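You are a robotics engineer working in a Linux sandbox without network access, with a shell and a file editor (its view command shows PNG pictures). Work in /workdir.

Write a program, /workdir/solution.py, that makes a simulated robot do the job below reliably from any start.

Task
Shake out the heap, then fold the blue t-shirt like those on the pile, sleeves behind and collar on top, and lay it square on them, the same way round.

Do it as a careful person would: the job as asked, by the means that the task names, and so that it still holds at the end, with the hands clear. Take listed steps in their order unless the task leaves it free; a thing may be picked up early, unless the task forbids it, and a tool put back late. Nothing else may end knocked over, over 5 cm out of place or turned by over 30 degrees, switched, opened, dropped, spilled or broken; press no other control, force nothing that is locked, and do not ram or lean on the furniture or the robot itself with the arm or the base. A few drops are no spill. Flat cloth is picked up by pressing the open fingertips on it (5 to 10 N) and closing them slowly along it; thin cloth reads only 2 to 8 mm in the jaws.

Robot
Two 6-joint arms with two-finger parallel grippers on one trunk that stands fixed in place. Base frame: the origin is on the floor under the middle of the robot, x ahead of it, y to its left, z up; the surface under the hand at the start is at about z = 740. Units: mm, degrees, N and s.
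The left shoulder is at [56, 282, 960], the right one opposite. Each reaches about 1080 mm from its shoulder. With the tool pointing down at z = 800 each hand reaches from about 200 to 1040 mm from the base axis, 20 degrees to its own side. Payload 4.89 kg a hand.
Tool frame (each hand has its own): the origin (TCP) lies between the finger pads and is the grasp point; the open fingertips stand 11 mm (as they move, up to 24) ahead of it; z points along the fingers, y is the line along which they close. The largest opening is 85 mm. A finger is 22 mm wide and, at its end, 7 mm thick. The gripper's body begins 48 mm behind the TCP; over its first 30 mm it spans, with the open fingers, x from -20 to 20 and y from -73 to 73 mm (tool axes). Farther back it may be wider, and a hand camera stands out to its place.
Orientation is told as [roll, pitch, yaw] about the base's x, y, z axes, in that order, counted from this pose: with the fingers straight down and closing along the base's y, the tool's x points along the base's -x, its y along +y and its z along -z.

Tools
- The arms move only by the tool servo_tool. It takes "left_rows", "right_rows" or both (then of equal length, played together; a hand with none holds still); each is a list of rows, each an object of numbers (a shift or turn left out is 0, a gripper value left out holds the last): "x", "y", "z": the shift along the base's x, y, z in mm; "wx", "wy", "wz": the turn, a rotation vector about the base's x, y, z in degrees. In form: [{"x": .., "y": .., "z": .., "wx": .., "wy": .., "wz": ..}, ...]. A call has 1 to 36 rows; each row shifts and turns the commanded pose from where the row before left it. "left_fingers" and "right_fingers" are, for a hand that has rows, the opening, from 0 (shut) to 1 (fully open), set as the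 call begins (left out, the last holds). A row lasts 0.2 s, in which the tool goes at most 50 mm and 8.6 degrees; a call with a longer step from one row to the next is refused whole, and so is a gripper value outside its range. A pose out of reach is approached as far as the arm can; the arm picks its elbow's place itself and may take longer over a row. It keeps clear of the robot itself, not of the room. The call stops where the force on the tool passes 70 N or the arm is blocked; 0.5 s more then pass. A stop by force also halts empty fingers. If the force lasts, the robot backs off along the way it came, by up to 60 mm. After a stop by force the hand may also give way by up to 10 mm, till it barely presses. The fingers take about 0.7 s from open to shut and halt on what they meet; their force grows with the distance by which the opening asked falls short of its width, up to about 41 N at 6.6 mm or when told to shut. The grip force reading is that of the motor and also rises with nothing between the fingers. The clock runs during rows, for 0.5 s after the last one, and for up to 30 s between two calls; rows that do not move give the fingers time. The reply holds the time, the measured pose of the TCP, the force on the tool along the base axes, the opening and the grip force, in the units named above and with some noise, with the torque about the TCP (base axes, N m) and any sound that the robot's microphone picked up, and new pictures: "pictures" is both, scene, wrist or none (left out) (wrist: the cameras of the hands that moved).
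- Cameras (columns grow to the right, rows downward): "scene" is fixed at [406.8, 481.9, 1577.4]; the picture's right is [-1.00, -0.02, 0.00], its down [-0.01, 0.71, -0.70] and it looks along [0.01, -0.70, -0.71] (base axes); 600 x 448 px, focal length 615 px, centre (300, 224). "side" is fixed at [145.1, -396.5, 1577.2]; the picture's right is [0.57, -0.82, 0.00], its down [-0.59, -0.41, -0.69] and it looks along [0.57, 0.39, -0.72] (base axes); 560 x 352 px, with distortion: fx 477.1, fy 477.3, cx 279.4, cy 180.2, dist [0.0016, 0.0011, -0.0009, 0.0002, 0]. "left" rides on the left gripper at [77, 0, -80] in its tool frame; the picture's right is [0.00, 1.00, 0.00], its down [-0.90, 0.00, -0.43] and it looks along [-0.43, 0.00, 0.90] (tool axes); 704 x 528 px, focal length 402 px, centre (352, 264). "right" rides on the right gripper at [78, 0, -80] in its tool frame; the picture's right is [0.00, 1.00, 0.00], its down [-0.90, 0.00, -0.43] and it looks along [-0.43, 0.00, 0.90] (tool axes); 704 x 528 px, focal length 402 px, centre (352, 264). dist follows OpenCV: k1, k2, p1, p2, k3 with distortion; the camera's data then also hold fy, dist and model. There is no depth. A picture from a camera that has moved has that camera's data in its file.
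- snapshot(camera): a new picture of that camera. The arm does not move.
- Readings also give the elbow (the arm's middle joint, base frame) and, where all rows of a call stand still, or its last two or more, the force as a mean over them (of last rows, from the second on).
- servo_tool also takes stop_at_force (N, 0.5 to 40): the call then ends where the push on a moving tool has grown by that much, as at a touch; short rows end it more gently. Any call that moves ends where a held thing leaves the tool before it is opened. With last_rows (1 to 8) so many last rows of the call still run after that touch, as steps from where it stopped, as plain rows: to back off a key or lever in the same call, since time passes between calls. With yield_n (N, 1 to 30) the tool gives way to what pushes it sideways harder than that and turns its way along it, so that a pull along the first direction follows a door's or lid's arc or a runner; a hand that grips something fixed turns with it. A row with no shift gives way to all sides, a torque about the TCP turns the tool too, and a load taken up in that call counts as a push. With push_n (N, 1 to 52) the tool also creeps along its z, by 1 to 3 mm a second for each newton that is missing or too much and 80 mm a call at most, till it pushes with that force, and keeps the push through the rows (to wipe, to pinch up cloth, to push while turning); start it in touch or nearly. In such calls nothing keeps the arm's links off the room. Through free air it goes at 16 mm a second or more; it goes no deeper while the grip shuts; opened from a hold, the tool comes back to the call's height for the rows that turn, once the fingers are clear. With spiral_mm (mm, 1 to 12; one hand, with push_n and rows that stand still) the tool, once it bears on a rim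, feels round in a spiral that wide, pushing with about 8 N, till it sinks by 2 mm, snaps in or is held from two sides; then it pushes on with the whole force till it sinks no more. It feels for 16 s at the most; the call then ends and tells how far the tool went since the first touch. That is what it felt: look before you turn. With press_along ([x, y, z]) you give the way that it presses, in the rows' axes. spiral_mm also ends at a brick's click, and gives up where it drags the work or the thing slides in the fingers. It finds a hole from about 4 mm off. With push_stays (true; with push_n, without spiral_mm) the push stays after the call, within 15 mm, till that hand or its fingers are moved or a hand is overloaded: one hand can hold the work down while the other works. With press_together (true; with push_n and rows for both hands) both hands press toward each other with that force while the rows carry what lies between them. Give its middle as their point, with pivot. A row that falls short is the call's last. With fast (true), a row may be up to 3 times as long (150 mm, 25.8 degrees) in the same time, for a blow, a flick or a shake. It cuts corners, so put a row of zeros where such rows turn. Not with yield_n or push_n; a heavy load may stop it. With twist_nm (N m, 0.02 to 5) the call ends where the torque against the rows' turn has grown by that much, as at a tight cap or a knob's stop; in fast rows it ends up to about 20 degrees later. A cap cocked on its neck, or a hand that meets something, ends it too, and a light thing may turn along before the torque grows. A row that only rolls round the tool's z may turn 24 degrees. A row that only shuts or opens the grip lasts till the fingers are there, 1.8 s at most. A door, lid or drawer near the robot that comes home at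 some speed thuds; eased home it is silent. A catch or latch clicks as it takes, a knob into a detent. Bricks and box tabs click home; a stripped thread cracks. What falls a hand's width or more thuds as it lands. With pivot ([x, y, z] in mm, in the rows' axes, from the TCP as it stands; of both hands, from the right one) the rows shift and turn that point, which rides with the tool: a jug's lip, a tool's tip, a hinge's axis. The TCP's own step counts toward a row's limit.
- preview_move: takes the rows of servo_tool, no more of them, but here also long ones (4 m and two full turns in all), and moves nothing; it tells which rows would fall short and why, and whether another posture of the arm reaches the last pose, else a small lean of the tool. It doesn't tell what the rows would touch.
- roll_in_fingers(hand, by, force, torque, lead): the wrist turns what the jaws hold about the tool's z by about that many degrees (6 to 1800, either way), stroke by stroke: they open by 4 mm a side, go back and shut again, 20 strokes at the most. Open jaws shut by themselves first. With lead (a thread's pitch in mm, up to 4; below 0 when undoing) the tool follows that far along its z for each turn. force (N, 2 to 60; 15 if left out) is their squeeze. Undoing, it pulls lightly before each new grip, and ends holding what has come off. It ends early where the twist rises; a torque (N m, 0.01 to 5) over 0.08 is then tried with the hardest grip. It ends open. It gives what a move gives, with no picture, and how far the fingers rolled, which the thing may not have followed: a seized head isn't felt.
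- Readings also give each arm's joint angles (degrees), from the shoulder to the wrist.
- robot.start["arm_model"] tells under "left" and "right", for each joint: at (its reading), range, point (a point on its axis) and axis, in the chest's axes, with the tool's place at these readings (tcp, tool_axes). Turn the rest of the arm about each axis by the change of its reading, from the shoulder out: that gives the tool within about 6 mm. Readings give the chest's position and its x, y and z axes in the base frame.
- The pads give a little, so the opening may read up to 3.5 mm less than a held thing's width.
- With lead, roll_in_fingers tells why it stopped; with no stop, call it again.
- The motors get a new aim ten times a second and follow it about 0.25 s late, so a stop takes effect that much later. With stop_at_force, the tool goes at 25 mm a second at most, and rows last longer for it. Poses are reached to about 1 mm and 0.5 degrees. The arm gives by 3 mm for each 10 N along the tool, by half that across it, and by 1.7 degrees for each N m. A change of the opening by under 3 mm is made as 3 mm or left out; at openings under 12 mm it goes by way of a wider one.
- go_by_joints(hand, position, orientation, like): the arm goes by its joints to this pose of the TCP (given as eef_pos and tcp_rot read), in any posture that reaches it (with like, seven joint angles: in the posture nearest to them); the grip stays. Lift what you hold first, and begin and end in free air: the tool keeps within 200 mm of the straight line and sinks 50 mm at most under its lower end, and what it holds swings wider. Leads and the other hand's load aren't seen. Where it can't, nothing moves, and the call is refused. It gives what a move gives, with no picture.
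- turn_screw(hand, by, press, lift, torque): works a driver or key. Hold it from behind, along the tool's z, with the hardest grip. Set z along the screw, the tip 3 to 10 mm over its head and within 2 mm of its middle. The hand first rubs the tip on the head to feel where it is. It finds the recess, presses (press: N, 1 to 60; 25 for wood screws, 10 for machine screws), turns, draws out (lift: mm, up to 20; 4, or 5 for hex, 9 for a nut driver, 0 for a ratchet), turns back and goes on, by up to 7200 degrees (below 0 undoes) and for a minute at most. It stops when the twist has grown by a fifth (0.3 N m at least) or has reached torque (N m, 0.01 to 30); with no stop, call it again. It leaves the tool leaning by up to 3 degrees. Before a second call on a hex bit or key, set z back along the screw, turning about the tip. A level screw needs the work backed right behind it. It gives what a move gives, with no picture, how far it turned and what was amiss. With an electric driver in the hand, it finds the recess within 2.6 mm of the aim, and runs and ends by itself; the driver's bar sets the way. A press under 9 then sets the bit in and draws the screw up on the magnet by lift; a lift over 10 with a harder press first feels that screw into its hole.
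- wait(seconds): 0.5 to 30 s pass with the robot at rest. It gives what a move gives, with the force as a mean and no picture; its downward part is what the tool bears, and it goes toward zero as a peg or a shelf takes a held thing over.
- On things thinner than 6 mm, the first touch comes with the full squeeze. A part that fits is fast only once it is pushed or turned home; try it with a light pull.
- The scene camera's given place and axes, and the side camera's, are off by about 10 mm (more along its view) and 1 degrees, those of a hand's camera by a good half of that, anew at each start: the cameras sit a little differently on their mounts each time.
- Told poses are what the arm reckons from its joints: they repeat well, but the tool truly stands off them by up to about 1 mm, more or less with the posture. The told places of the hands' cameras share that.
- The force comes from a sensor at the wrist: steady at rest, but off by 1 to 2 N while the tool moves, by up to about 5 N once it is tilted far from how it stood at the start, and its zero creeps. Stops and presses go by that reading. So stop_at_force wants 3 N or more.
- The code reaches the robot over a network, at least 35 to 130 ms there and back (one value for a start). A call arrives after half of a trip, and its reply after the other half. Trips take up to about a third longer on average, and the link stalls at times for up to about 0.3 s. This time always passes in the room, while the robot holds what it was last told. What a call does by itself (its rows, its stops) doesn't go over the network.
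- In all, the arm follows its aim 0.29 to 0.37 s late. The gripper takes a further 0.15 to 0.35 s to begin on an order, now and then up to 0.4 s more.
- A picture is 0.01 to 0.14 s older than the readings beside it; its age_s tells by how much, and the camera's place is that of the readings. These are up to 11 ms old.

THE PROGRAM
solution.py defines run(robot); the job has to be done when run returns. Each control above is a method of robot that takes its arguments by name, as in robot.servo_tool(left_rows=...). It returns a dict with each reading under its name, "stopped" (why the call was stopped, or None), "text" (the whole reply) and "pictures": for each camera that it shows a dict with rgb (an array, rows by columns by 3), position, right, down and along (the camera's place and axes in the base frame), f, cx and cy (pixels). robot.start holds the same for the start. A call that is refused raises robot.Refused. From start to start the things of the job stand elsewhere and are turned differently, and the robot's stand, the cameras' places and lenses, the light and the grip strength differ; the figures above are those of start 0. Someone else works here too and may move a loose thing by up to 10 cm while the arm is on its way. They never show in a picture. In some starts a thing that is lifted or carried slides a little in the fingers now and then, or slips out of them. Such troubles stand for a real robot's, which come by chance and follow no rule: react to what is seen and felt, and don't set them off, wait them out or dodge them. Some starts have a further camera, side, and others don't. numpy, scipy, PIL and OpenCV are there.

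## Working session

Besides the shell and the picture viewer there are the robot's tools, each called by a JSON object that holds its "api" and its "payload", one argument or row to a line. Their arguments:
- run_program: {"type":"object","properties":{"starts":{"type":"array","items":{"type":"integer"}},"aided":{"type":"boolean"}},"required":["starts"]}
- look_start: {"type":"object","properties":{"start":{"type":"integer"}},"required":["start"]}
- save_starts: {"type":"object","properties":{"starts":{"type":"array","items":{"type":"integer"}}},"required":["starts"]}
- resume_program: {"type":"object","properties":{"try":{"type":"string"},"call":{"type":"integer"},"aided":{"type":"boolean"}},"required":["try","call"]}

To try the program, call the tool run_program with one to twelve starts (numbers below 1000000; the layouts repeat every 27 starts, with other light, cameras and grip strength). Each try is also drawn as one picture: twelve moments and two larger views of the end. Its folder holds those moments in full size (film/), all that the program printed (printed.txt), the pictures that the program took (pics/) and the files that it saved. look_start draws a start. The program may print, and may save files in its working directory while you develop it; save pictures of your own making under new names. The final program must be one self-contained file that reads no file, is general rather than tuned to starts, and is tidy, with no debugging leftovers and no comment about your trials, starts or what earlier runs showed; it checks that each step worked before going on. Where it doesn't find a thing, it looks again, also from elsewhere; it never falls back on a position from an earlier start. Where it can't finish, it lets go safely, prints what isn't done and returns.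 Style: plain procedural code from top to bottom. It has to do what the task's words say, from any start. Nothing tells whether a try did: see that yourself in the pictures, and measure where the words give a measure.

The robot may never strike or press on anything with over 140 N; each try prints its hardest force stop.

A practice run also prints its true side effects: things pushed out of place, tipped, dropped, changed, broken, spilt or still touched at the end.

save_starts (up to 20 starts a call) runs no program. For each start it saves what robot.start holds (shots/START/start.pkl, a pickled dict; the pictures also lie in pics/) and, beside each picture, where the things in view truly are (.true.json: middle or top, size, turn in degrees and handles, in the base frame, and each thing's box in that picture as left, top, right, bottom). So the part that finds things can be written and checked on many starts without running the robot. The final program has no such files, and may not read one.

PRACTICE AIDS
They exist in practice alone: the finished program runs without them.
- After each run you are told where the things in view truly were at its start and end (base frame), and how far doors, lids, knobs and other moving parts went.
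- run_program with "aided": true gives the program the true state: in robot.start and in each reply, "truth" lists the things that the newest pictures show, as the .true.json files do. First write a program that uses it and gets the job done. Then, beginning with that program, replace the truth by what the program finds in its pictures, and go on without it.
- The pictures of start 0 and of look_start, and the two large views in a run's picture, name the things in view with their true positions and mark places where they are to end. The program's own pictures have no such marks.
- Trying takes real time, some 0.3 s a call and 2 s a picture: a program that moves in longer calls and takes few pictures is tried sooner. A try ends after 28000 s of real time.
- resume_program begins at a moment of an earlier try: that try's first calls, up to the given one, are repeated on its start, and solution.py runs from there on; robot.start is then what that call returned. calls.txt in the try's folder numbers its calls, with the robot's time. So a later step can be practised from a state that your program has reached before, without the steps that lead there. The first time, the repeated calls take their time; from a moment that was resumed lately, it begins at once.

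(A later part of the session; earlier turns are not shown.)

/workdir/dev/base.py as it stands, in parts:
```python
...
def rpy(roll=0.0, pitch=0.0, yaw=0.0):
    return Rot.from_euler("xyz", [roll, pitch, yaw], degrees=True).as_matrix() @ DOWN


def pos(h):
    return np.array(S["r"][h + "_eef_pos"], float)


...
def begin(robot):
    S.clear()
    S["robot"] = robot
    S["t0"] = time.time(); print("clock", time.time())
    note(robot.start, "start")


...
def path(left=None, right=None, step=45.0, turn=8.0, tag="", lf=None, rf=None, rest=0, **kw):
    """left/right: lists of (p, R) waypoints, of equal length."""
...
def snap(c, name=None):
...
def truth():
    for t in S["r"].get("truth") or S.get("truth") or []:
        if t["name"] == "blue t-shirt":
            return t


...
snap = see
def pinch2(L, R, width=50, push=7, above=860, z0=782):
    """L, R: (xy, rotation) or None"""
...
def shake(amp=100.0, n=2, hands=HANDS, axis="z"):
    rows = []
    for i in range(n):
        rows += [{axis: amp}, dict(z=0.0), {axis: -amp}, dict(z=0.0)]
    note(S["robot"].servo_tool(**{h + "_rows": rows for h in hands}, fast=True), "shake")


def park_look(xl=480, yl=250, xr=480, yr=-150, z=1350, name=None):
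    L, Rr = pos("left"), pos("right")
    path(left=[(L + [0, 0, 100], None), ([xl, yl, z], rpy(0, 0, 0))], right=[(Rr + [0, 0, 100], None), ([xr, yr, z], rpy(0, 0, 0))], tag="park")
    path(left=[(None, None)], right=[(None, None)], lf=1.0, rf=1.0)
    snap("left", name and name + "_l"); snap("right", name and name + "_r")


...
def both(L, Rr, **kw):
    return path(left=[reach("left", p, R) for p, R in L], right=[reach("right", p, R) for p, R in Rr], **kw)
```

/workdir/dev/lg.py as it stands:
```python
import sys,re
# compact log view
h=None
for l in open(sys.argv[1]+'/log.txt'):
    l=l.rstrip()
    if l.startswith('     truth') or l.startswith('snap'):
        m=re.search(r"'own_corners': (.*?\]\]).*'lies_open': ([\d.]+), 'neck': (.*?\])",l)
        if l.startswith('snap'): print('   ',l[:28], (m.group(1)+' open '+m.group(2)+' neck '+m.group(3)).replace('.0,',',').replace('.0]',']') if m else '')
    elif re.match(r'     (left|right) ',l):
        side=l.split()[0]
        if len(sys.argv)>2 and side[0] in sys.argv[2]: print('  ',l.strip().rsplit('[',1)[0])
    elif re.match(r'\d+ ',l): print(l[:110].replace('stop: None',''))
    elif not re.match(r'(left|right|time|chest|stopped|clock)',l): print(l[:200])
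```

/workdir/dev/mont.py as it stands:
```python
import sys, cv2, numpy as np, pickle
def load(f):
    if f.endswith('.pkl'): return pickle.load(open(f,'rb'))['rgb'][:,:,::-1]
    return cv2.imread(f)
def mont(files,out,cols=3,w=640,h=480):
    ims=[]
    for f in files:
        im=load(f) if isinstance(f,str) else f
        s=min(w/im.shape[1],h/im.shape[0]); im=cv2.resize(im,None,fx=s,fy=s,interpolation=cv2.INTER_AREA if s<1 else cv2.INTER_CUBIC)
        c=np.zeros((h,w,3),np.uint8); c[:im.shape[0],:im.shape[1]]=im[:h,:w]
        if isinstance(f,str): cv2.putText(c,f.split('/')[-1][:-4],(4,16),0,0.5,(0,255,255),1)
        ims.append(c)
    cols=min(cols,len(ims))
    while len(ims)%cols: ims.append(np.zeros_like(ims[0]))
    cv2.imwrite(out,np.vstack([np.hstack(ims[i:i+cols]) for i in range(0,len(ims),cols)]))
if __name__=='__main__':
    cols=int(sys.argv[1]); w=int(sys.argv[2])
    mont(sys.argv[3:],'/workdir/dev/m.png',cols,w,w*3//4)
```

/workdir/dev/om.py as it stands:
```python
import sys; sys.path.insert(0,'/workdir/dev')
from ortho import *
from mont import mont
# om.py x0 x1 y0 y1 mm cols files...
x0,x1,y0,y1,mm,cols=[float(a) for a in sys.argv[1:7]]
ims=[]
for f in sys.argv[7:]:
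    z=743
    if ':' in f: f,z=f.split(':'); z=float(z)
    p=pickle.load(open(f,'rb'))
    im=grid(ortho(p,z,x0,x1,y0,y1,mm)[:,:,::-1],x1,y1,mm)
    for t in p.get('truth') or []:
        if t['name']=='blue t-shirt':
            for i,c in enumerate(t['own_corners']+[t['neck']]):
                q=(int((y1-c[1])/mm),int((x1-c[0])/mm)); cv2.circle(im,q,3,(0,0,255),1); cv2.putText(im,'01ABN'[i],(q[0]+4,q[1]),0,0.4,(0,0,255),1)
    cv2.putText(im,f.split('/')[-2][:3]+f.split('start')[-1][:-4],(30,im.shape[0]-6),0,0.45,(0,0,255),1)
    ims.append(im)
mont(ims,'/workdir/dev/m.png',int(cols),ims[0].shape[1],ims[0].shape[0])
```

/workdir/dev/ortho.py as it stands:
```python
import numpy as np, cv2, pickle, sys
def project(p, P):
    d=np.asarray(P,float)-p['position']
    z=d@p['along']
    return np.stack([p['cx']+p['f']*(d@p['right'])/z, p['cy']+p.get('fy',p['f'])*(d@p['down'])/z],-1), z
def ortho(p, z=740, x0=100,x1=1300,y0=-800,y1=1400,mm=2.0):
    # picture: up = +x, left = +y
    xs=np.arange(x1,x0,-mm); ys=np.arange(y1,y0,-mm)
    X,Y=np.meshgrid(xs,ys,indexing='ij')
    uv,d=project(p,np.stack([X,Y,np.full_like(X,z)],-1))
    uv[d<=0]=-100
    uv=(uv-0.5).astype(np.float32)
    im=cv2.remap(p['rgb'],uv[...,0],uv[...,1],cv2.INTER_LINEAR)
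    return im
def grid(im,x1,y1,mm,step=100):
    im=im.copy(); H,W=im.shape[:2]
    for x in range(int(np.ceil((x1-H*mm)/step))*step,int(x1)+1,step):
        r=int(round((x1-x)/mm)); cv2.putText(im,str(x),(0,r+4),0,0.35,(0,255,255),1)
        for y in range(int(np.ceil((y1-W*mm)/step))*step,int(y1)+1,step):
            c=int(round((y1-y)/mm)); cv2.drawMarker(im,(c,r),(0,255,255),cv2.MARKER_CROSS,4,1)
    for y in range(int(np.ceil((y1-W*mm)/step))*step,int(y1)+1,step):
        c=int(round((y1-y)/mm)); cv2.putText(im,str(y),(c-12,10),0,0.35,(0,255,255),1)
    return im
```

View /workdir/dev/m2.png

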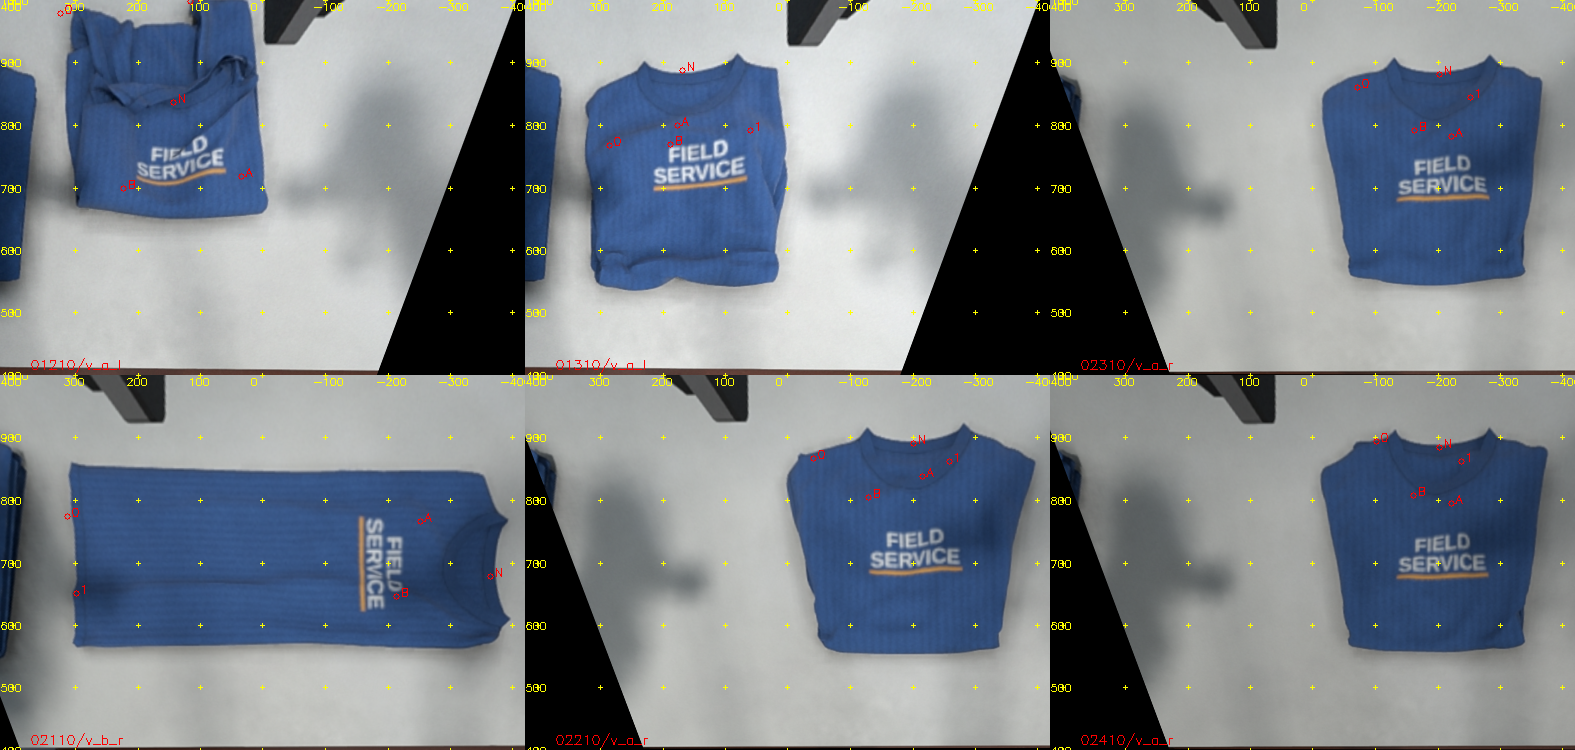

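View /workdir/dev/m.png

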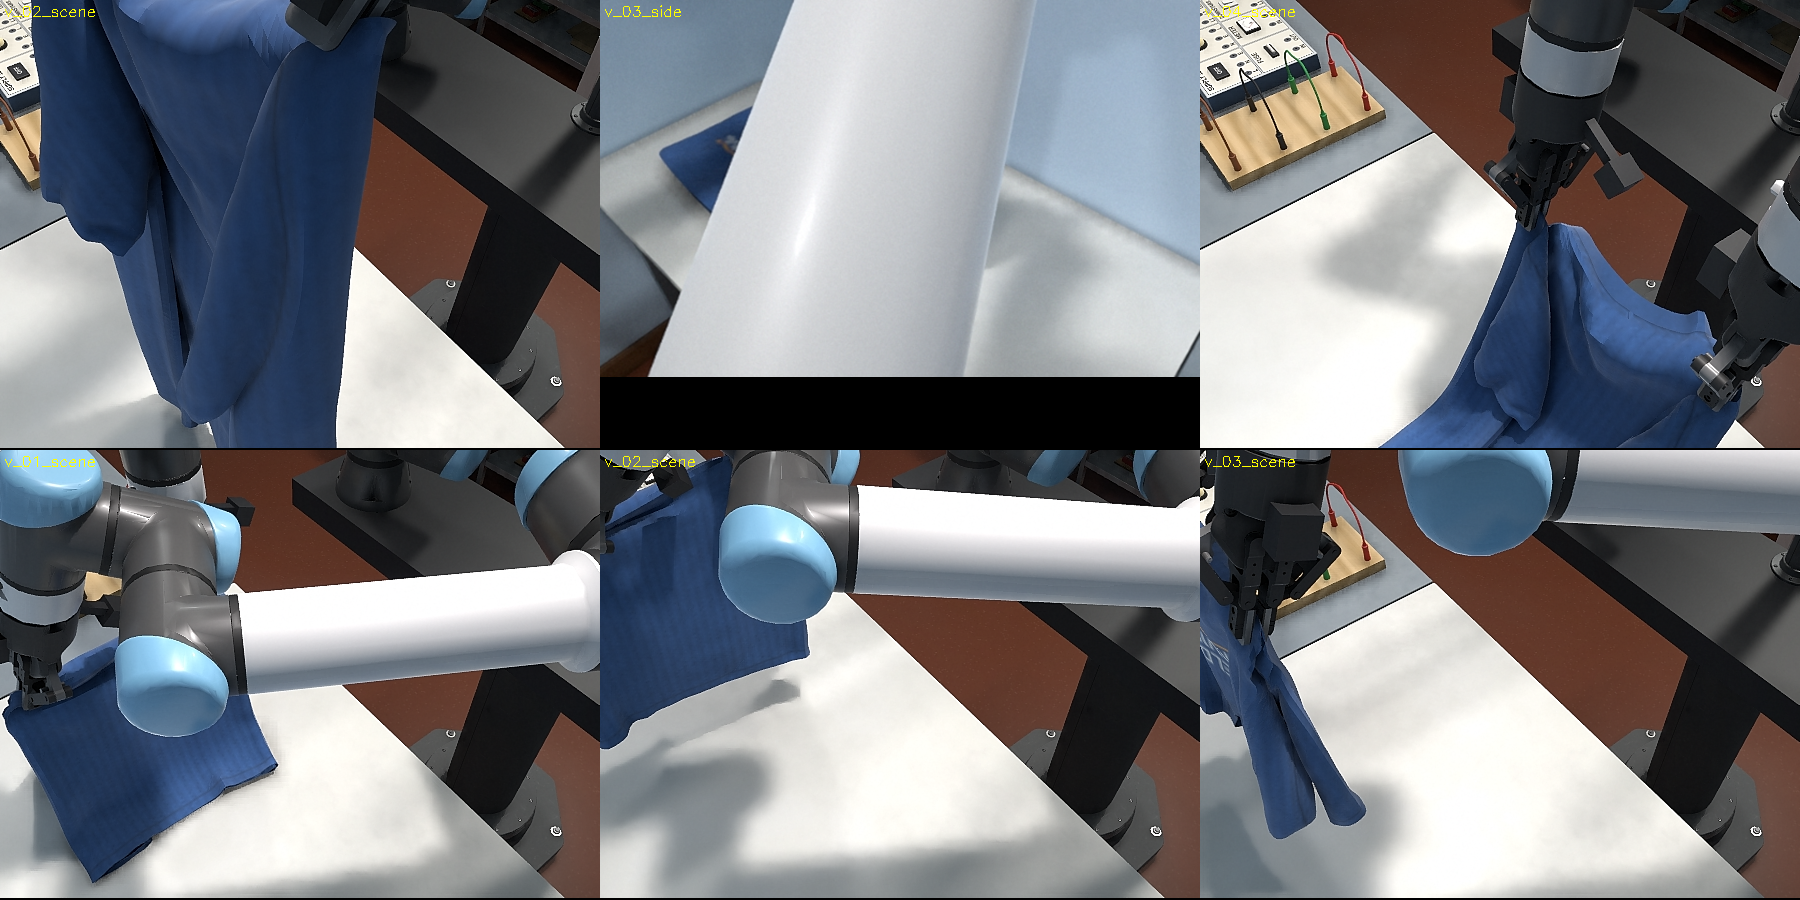

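```bash
cd /workdir; cat > dev/e22.py <<'E'
def tool(s, yaw, tilt, out):
    """s=+1 left, -1 right; yaw = direction from right to left hand"""
    Z = Rot.from_rotvec([0, 0, yaw - 90], degrees=True).as_matrix()
    return Z @ Rot.from_rotvec([0, -tilt, 0], degrees=True).as_matrix() @ Rot.from_rotvec([-s * out, 0, 0], degrees=True).as_matrix() @ rpy(0, 0, -90 * s)
def run(robot):
    begin(robot)
    path(left=[([700, 200, 1100], rpy(0, 0, -90)), ([792, 50, 1000], tool(1, 0, 0, 6))], right=[([560, -200, 1100], rpy(0, 0, 0)), ([600, -100, 1000], tool(-1, 0, 0, 14))], tag="pre")
    pinch2(([789, -24], tool(1, 0, 0, 6)), ([636, -24], tool(-1, 0, 0, 14)), width=80, z0=790, push=16)
    c = np.array([712.5, -24]); r = 76.5 + 2
    def pair(c, yaw, z, tilt=0):
        u = np.array([np.cos(np.radians(yaw)), np.sin(np.radians(yaw))])
        return ([*(c + r * u), z], tool(1, yaw, tilt, 6)), ([*(c - r * u), z], tool(-1, yaw, tilt, 14))
    def mv(W, **kw):
        both([w[0] for w in W], [w[1] for w in W], **kw)
    mv([pair(c, 0, 800), pair(c, 0, 1000)], tag="lift", step=45)
    snap("scene")
    mv([pair(c + [0, -30], 0, 1150)], tag="lift", step=45)
    snap("scene")
    mv([pair(c + [-10, -60], 30, 1150), pair(c + [0, -100], 60, 1150, 10), pair(c + [60, -150], 90, 1150, 25)], tag="turn", step=35, turn=6)
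    snap("scene"); snap("side")
    y = -180
    mv([pair(np.array([900, y]), 90, 1160, 50), pair(np.array([900, y]), 90, 1110, 50), pair(np.array([620, y]), 90, 815, 40), pair(np.array([560, y]), 90, 770, 40)], tag="lay", step=30)
    snap("scene")
    path(left=[(None, None)], right=[(None, None)], lf=0.3, rf=0.3, rest=1)
    L, Rr = pos("left"), pos("right")
    path(left=[(L + [-50, 0, 45], None)], right=[(Rr + [-50, 0, 45], None)], step=25)
    park_look(xl=520, yl=200, xr=560, yr=-200, z=1250, name="a")
E
cat dev/base.py dev/e22.py > solution.py
```

```text
(no output)
```

{"api": "resume_program", "payload": {
  "try": "021_start10",
  "call": 69,
  "aided": true
}}

```text
start 10: the program ran to its end; ended at 182 s after 20 calls; force stops 0; side effects: none; picture: runs/026_start10/film.png
truly, at the start (base frame, mm): blue t-shirt middle [670.0, -36.0, 784.0], its own corners (two of the hem, then the upper outer ends) [[577.0, -50.0, 744.0], [680.0, -16.0, 742.0], [598.0, -169.0, 752.0], [598.0, 20.0, 741.0]], the middle of its top edge [783.0, -61.0, 744.0], 12% lying open
truly, at the end (base frame, mm): blue t-shirt middle [706.0, -190.0, 753.0], its own corners (two of the hem, then the upper outer ends) [[855.0, -90.0, 744.0], [838.0, -242.0, 745.0], [778.0, -225.0, 745.0], [779.0, -173.0, 745.0]], the middle of its top edge [886.0, -206.0, 742.0], 29% lying open
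```

```bash
cd /workdir; python3 dev/lg.py 026_start10 | head -50; python3 dev/om.py 480 980 -450 50 0.8 2 runs/026_start10/v_a_r.pkl:750 runs/023_start10/v_a_r.pkl:750; cp dev/m.png dev/m2.png; python3 dev/mont.py 3 600 runs/026_start10/v_0*.pkl
```

```text
Traceback (most recent call last):
  File "/workdir/dev/lg.py", line 4, in <module>
    for l in open(sys.argv[1]+'/log.txt'):
             ~~~~^^^^^^^^^^^^^^^^^^^^^^^^
FileNotFoundError: [Errno 2] No such file or directory: '026_start10/log.txt'
```

View /workdir/dev/m2.png

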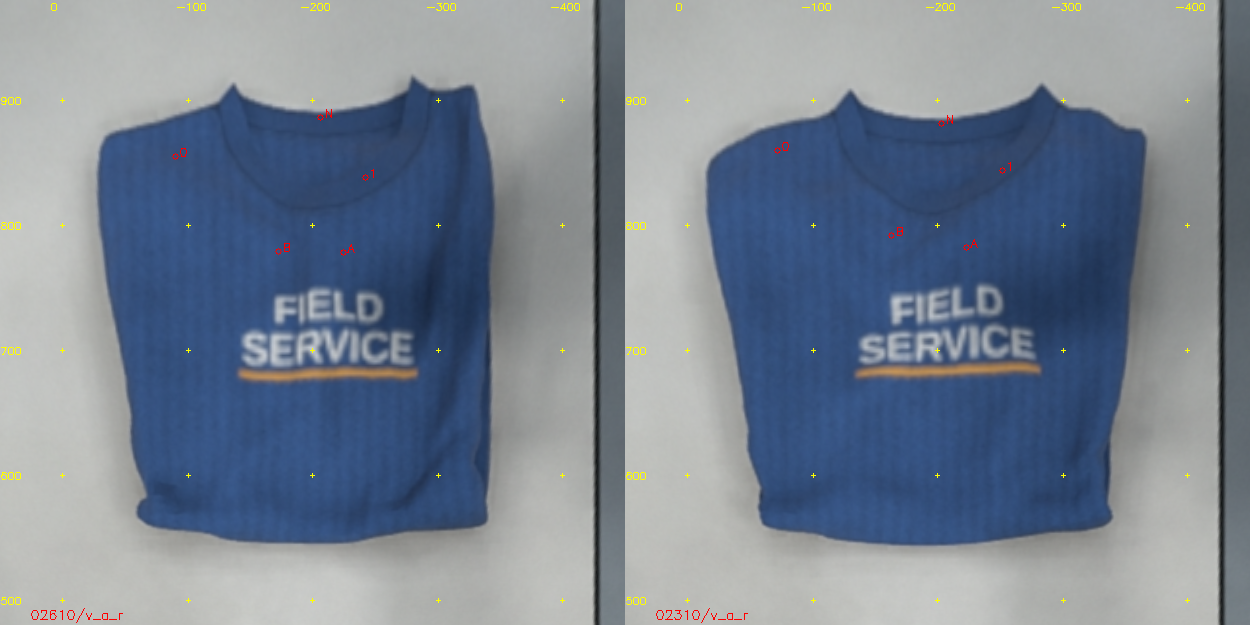

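View /workdir/dev/m.png

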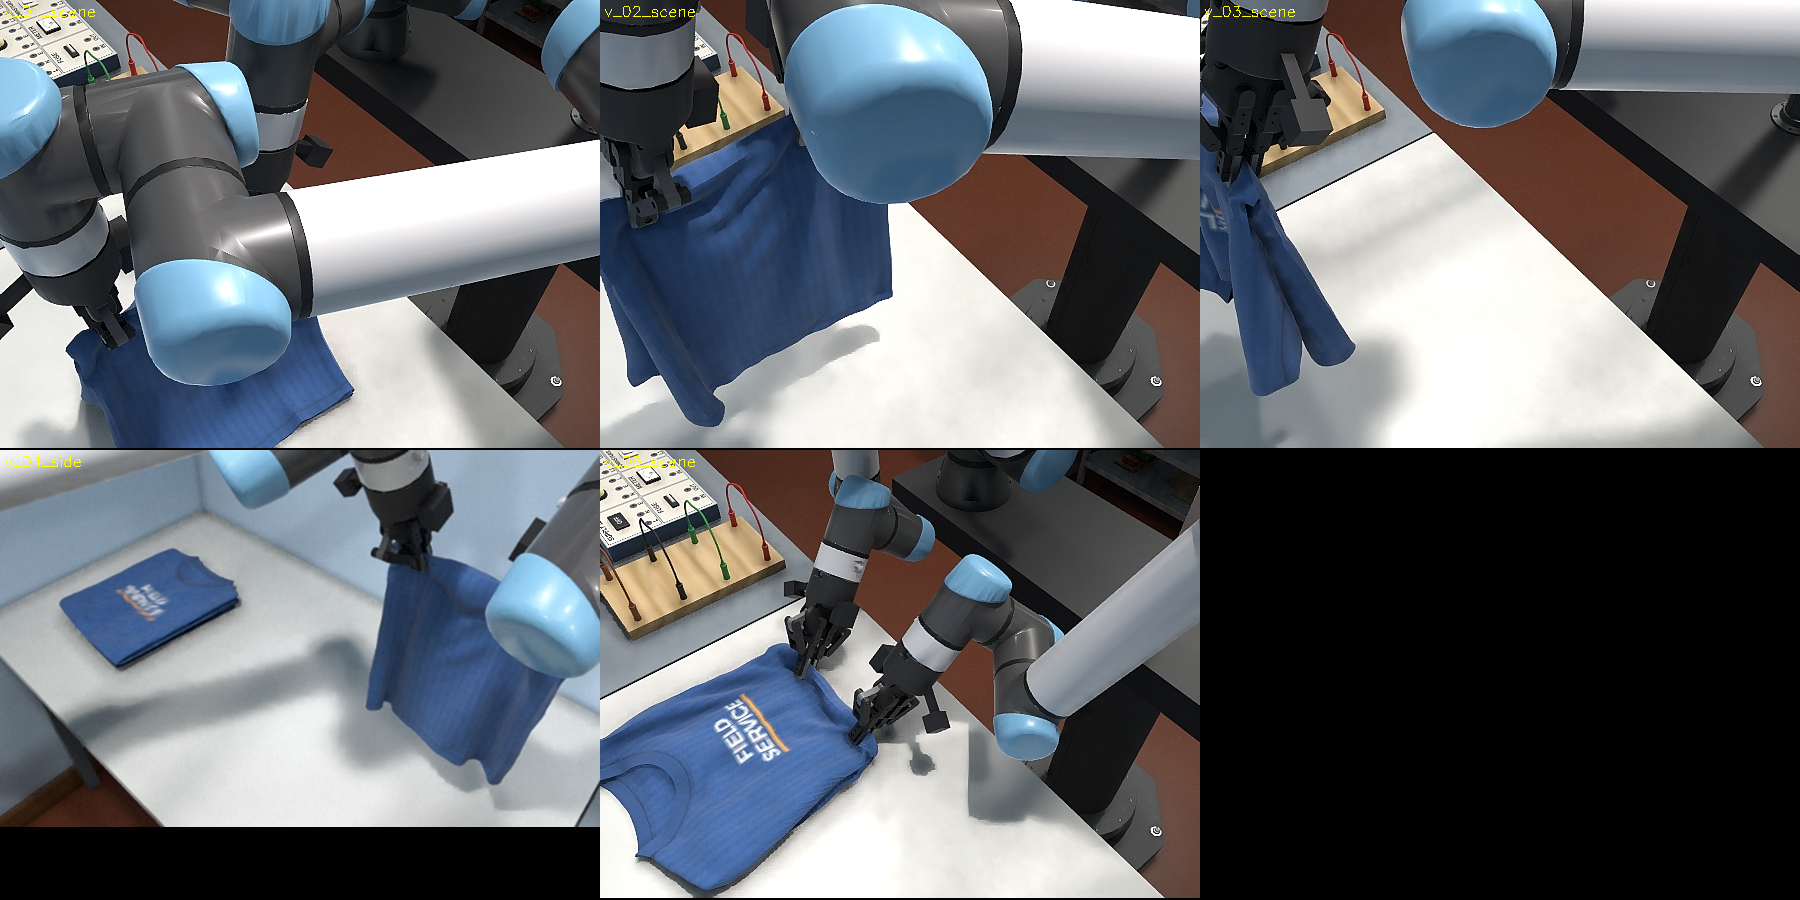

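```bash
cd /workdir; cat dev/e7.py dev/e6.py; python3 dev/om.py 400 1000 -420 420 1.3 2 runs/011_start10/v_*_r.pkl:750 runs/013_start10/v_a_l.pkl:750; cp dev/m.png dev/m2.png; python3 dev/mont.py 2 700 runs/013_start10/v_0*.pkl; ls runs/011_start10
```

```text
def run(robot):
    begin(robot)
    V = rpy(0, 0, -90)
    pinch2(([812, 245], V), ([935, -240], V))
    path(left=arc([812, 245], [665, 245], 55, V), right=arc([935, -240], [540, -240], 130, V), step=30, tag="fold2")
    path(left=[(None, None)], right=[(None, None)], lf=0.4, rf=0.4, rest=1)
    park_look(name="a")
    V = rpy(0, 0, 0)
    go("right", [450, -450, 1100], V)
    pinch2(([605, 247], V), None)
    path(left=arc([605, 247], [600, -300], 120, V, n=8, z1=790), step=30, tag="fold3")
    snap("scene"); snap("side")
    fingers("left", 0.4)
    park_look(name="b")
    go("right", [450, -450, 1100], V)
    pinch2(([598, -45], V), None, width=60)
    snap("left")
    path(left=[([598, -150, 1000], V), ([620, -150, 1200], V), ([800, 200, 1220], rpy(0, 0, -60)), ([900, 495, 1200], lean(-95, 20, 0))], tag="carry", step=35)
    snap("scene"); snap("side")
    path(left=[([900, 495, 1160], lean(-95, 20, 0)), ([590, 520, 850], rpy(0, 0, -95)), ([560, 523, 815], rpy(0, 0, -95))], tag="lay", step=25)
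    fingers("left", 0.5)
    park_look(yl=430, name="c")
def run(robot):
    begin(robot)
    pinch2(([473, 358], rpy(0, 0, -40)), ([858, -82], rpy(0, 0, -36)))
    snap("left"); snap("right")
    path(left=[([520, 330, 1000], rpy(0, 0, -55)), ([700, 230, 1470], rpy(0, -20, 0) @ DOWN @ rpy(0, 0, -90))],
         right=[([830, -150, 1000], rpy(0, 0, -55)), ([700, -310, 1390], rpy(0, -20, 0) @ DOWN @ rpy(0, 0, -90))], tag="lift")
    path(left=[([700, 290, 1470], None)], right=[([700, -370, 1390], None)], tag="stretch", stop_at_force=3)
    L, Rr = pos("left"), pos("right")
    path(left=[(L - [0, 5, 0], None)], right=[(Rr + [0, 5, 0], None)])
    shake(-100.0, 2)
    snap("scene"); snap("side")
    yl, yr = pos("left")[1], pos("right")[1]
    T = rpy(0, -55, 0) @ DOWN @ rpy(0, 0, -90); V = rpy(0, 0, -90)
    u1 = 470
    path(left=[([980, yl, 1360], T), ([980, yl, 1320], T), ([u1 + 20, yl, 880], V), ([u1 - 80, yl, 785], V)],
         right=[([980, yr, 1280], T), ([980, yr, 1240], T), ([u1 + 20, yr, 800], V), ([u1, yr, 775], V)], tag="lay", step=35)
    snap("scene"); snap("side")
    path(left=[([u1 - 45, yl, 830], V), ([u1, yl, 840], V), ([u1 + 45, yl, 820], V), ([u1 + 70, yl, 785], V)], step=25, tag="fold")
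    path(left=[(None, None)], right=[(None, None)], lf=0.4, rf=0.4, rest=1)
    park_look()
calls.txt
film
film.png
log.txt
pics
printed.txt
solution.py
v_03_scene.pkl
v_04_side.pkl
v_07_left.pkl
v_08_scene.pkl
v_09_side.pkl
v_a_l.pkl
v_a_r.pkl
v_b_l.pkl
v_b_r.pkl
v_c_l.pkl
v_c_r.pklTraceback (most recent call last):
  File "/workdir/dev/om.py", line 10, in <module>
    p=pickle.load(open(f,'rb'))
                  ~~~~^^^^^^^^
FileNotFoundError: [Errno 2] No such file or directory: 'runs/011_start10/v_*_r.pkl'
```

View /workdir/dev/m2.png

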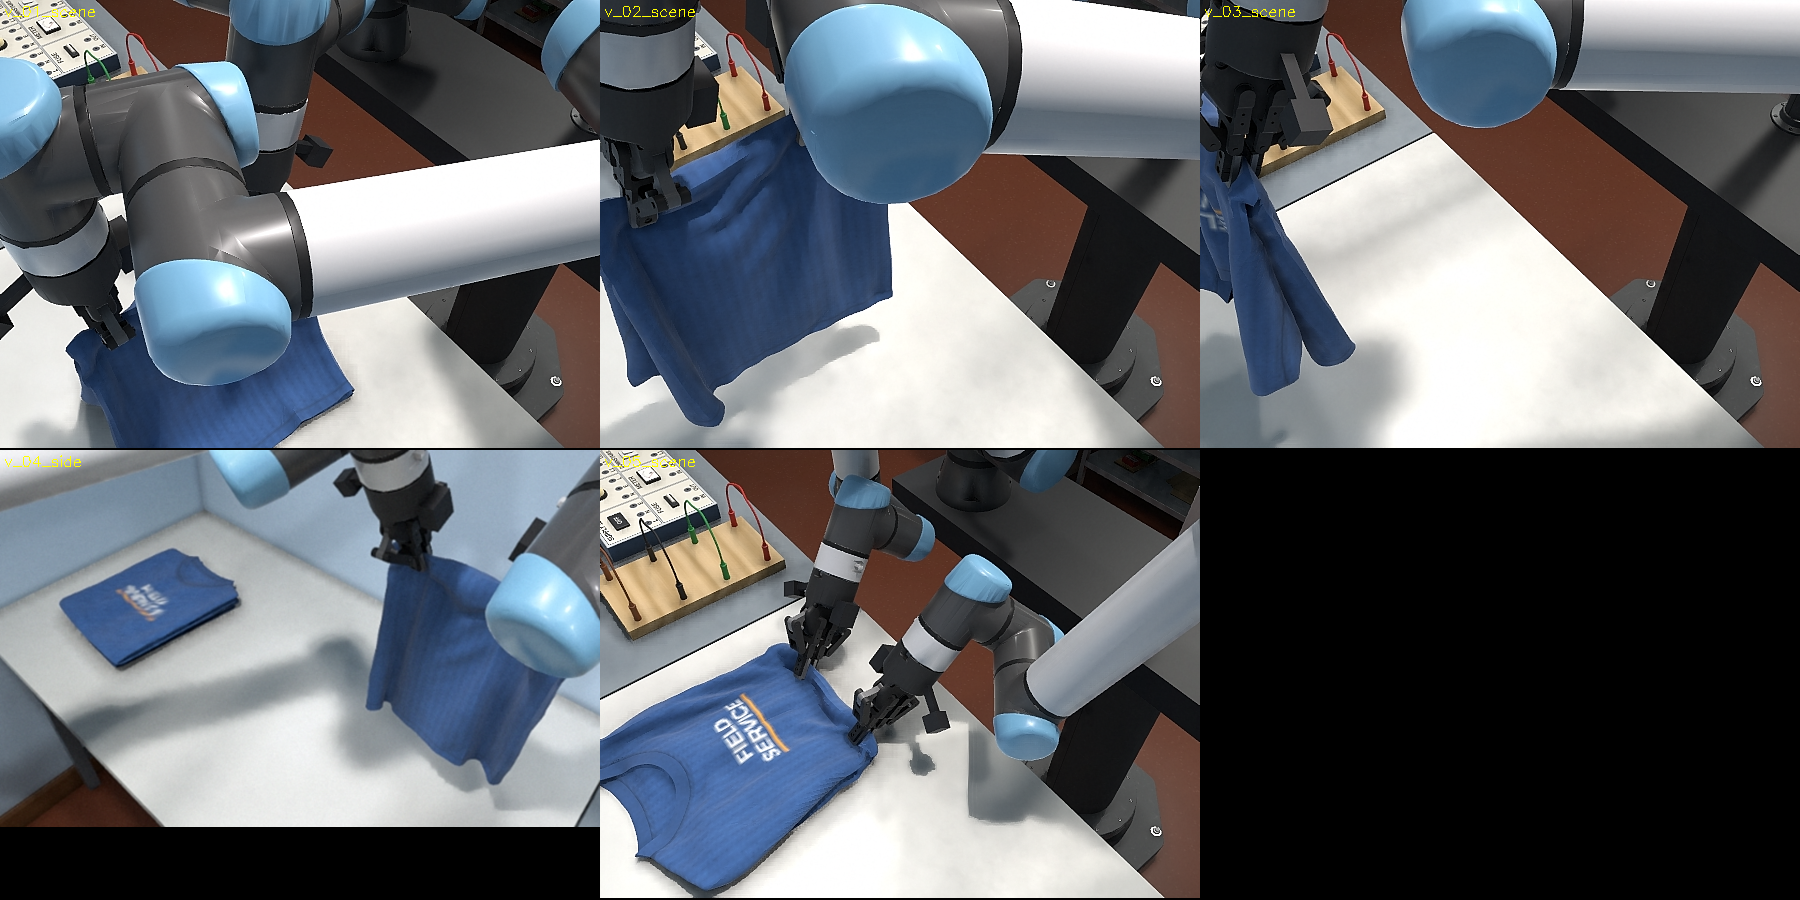

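View /workdir/dev/m.png

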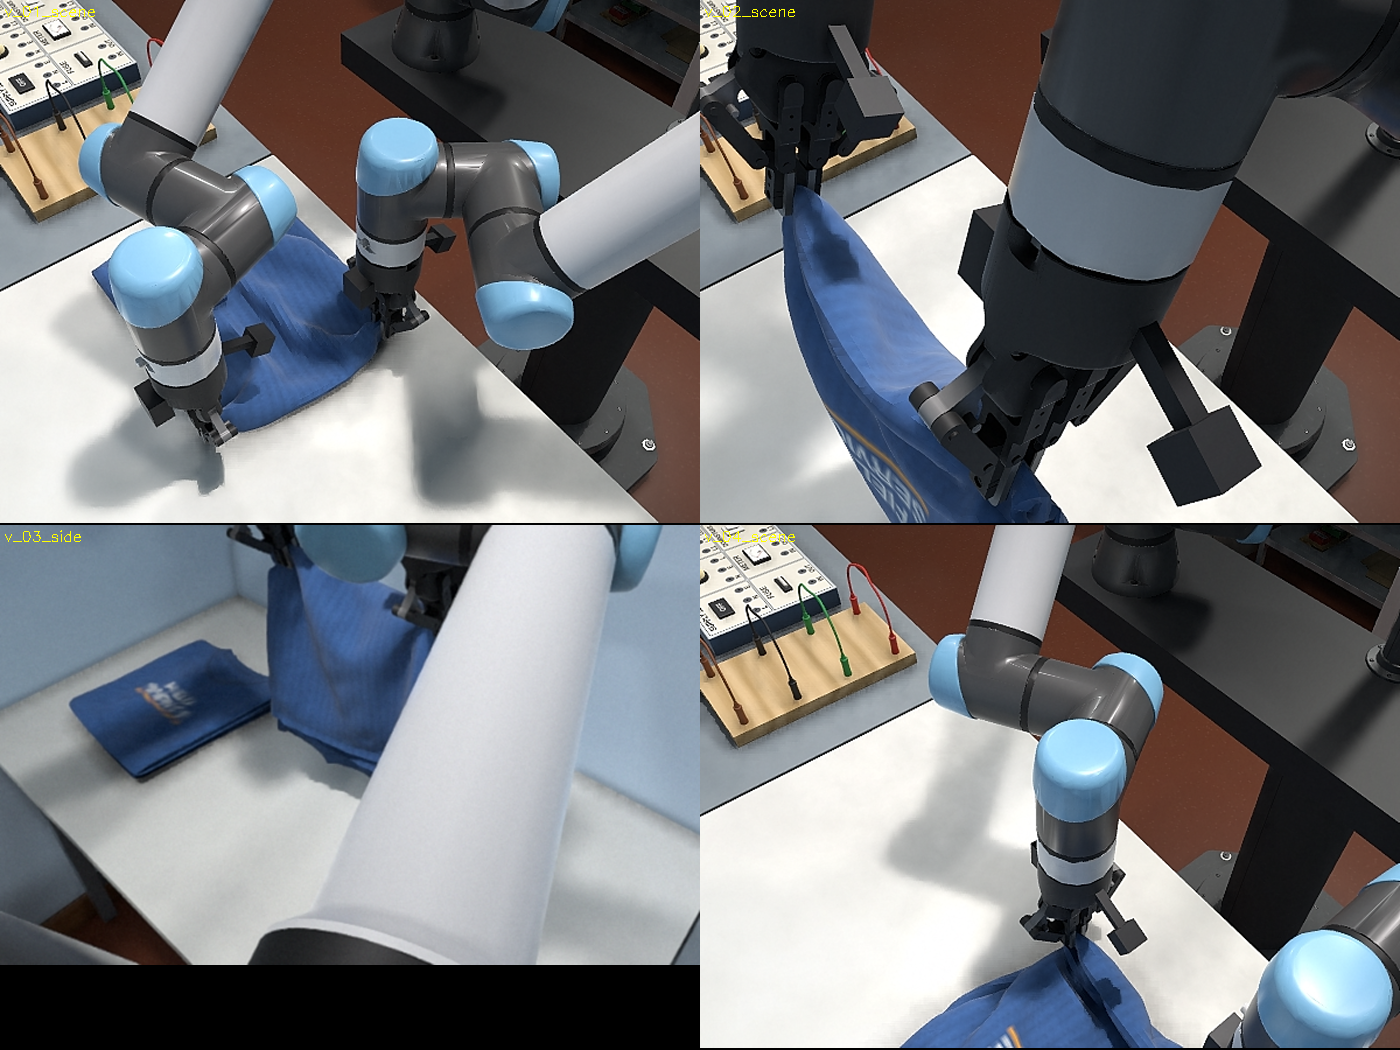

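```bash
cd /workdir; ls runs/010_start10; python3 dev/om.py 380 1050 -450 420 1.4 2 runs/009_start10/v_*_right.pkl runs/010_start10/v_0*_right.pkl runs/011_start10/v_a_r.pkl runs/011_start10/v_b_r.pkl
```

```text
calls.txt
film
film.png
log.txt
pics
printed.txt
solution.py
v_01_left.pkl
v_02_right.pkl
v_03_scene.pkl
v_04_side.pkl
v_05_scene.pkl
v_06_side.pkl
v_07_left.pkl
v_08_right.pkl
```

View /workdir/dev/m.png

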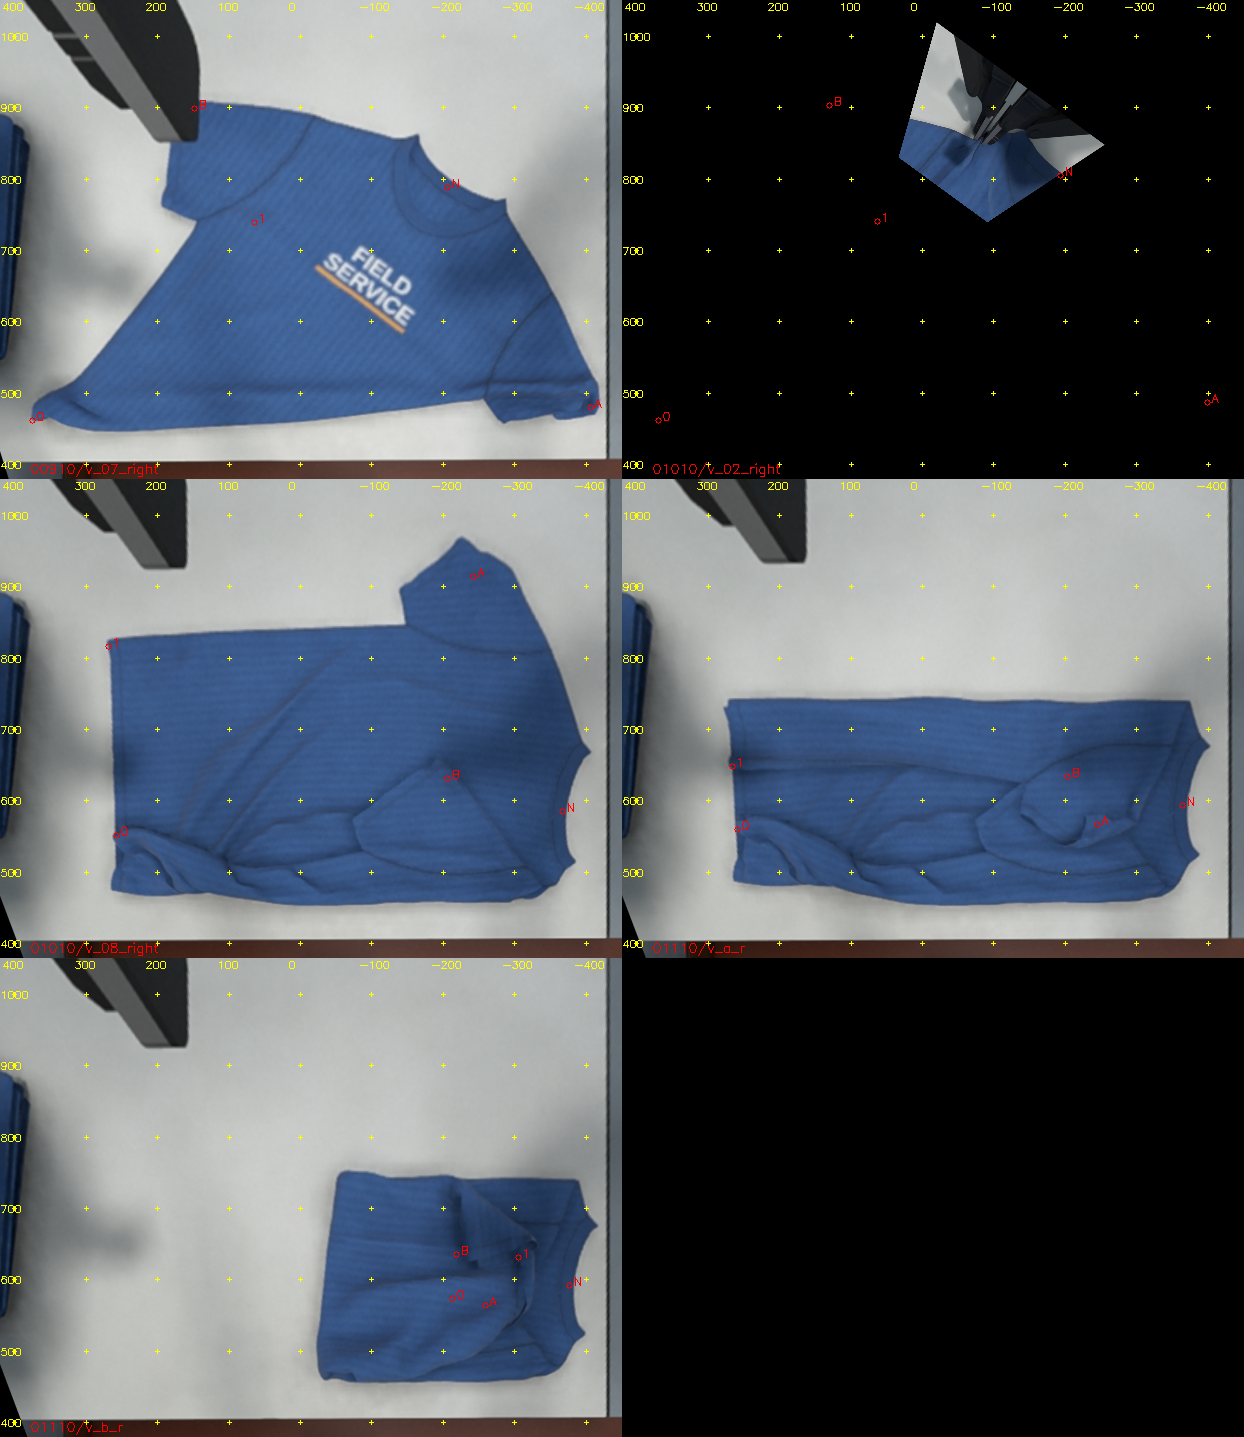

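```bash
cd /workdir; cat > dev/e23.py <<'E'
def Ry(t): return Rot.from_rotvec([0, -t, 0], degrees=True).as_matrix()
def Rx(t): return Rot.from_rotvec([t, 0, 0], degrees=True).as_matrix()
def release(d, f=0.25):
    path(left=[(None, None)], right=[(None, None)], lf=f, rf=f, rest=1)
    path(left=[(pos("left") + d, None)], right=[(pos("right") + d, None)], step=25)
def run(robot):
    begin(robot)
    pinch2(([490, 228], rpy(0, 0, -40)), ([850, -84], rpy(0, 0, -36)), width=44, push=7)
    V = rpy(0, 0, -90)
    both([([520, 220, 1000], rpy(0, 0, -55)), ([700, 130, 1330], V)],
         [([800, -150, 1000], rpy(0, 0, -55)), ([700, -320, 1330], V)], tag="lift")
    path(left=[([700, 180, 1330], None)], right=[([700, -370, 1330], None)], tag="stretch", stop_at_force=3)
    L, Rr = pos("left"), pos("right")
    path(left=[(L - [0, 4, 0], None)], right=[(Rr + [0, 4, 0], None)])
    shake(-60.0, 2)
    snap("scene"); snap("side")
    yl, yr = pos("left")[1], pos("right")[1]
    P = [(1000, 1290, 55), (1000, 1235, 55), (520, 800, 40), (465, 768, 40)]
    both([([x, yl, z], Ry(t) @ V) for x, z, t in P], [([x, yr, z], Ry(t) @ V) for x, z, t in P], tag="lay", step=35)
    snap("scene")
    release([-45, 0, 40])
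    park_look(name="a")
    t = truth()
    C, A, N = np.array(t["own_corners"][1]), np.array(t["own_corners"][2]), np.array(t["neck"])
E
cat dev/base.py dev/e23.py > solution.py
```

```text
(no output)
```

{"api": "resume_program", "payload": {
  "try": "009_start10",
  "call": 28,
  "aided": true
}}

```text
start 10: the program ran to its end; ended at 94 s after 18 calls; force stops 0; side effects: none; picture: runs/027_start10/film.png
truly, at the start (base frame, mm): blue t-shirt middle [670.0, -36.0, 784.0], its own corners (two of the hem, then the upper outer ends) [[577.0, -50.0, 744.0], [680.0, -16.0, 742.0], [598.0, -169.0, 752.0], [598.0, 20.0, 741.0]], the middle of its top edge [783.0, -61.0, 744.0], 12% lying open
truly, at the end (base frame, mm): blue t-shirt middle [641.0, -72.0, 746.0], its own corners (two of the hem, then the upper outer ends) [[577.0, 260.0, 742.0], [786.0, 121.0, 748.0], [961.0, -229.0, 742.0], [666.0, -226.0, 746.0]], the middle of its top edge [610.0, -368.0, 742.0], 64% lying open
```

```bash
cd /workdir; python3 dev/lg.py runs/027_start10 | head -50; python3 dev/om.py 380 1050 -450 420 1.1 1 runs/027_start10/v_a_r.pkl; cp dev/m.png dev/m2.png; python3 dev/mont.py 3 600 runs/027_start10/v_0*.pkl; tail -1 runs/027_start10/calls.txt
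```

```text
1 start t=54.6 real=0 
2 above t=58.6 real=6 
3 touch t=60.2 real=14 stop: stopped in row 1 (left hand): the force on the tool changed by as much as was ask
4 touch t=62.0 real=25 stop: stopped in row 1 (right hand): the force on the tool changed by as much as was as
5 shut t=68.0 real=77 
6 lift t=71.7 real=104 
7 stretch t=74.2 real=117 stop: stopped in row 2 (left hand): the force on the tool changed by as much as was 
8  t=75.1 real=122 
9 shake t=77.5 real=139 
    snap scene None real=140 [{' [[721, 234, 1195], [732, 98, 1006], [691, -233, 817], [722, -227, 1119]] open 0.11 neck [698, -369, 1175]
    snap side None real=142 [{'n [[724, 236, 1196], [729, 98, 1006], [691, -234, 817], [724, -227, 1119]] open 0.11 neck [698, -369, 1175]
10 lay t=84.9 real=191 
    snap scene None real=193 [{' [[579, 259, 742], [786, 121, 748], [961, -229, 742], [666, -226, 746]] open 0.63 neck [610, -369, 742]
11  t=86.9 real=205 
12  t=87.9 real=209 
13 park t=91.9 real=216 
14  t=93.8 real=217 
    snap left a_l real=218 [{'na [[577, 260, 742], [786, 121, 748], [961, -229, 742], [666, -226, 746]] open 0.64 neck [610, -368, 742]
    snap right a_r real=219 [{'n [[577, 260, 742], [786, 121, 748], [961, -229, 742], [666, -226, 746]] open 0.64 neck [610, -368, 742]
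46 94.2 s snapshot
```

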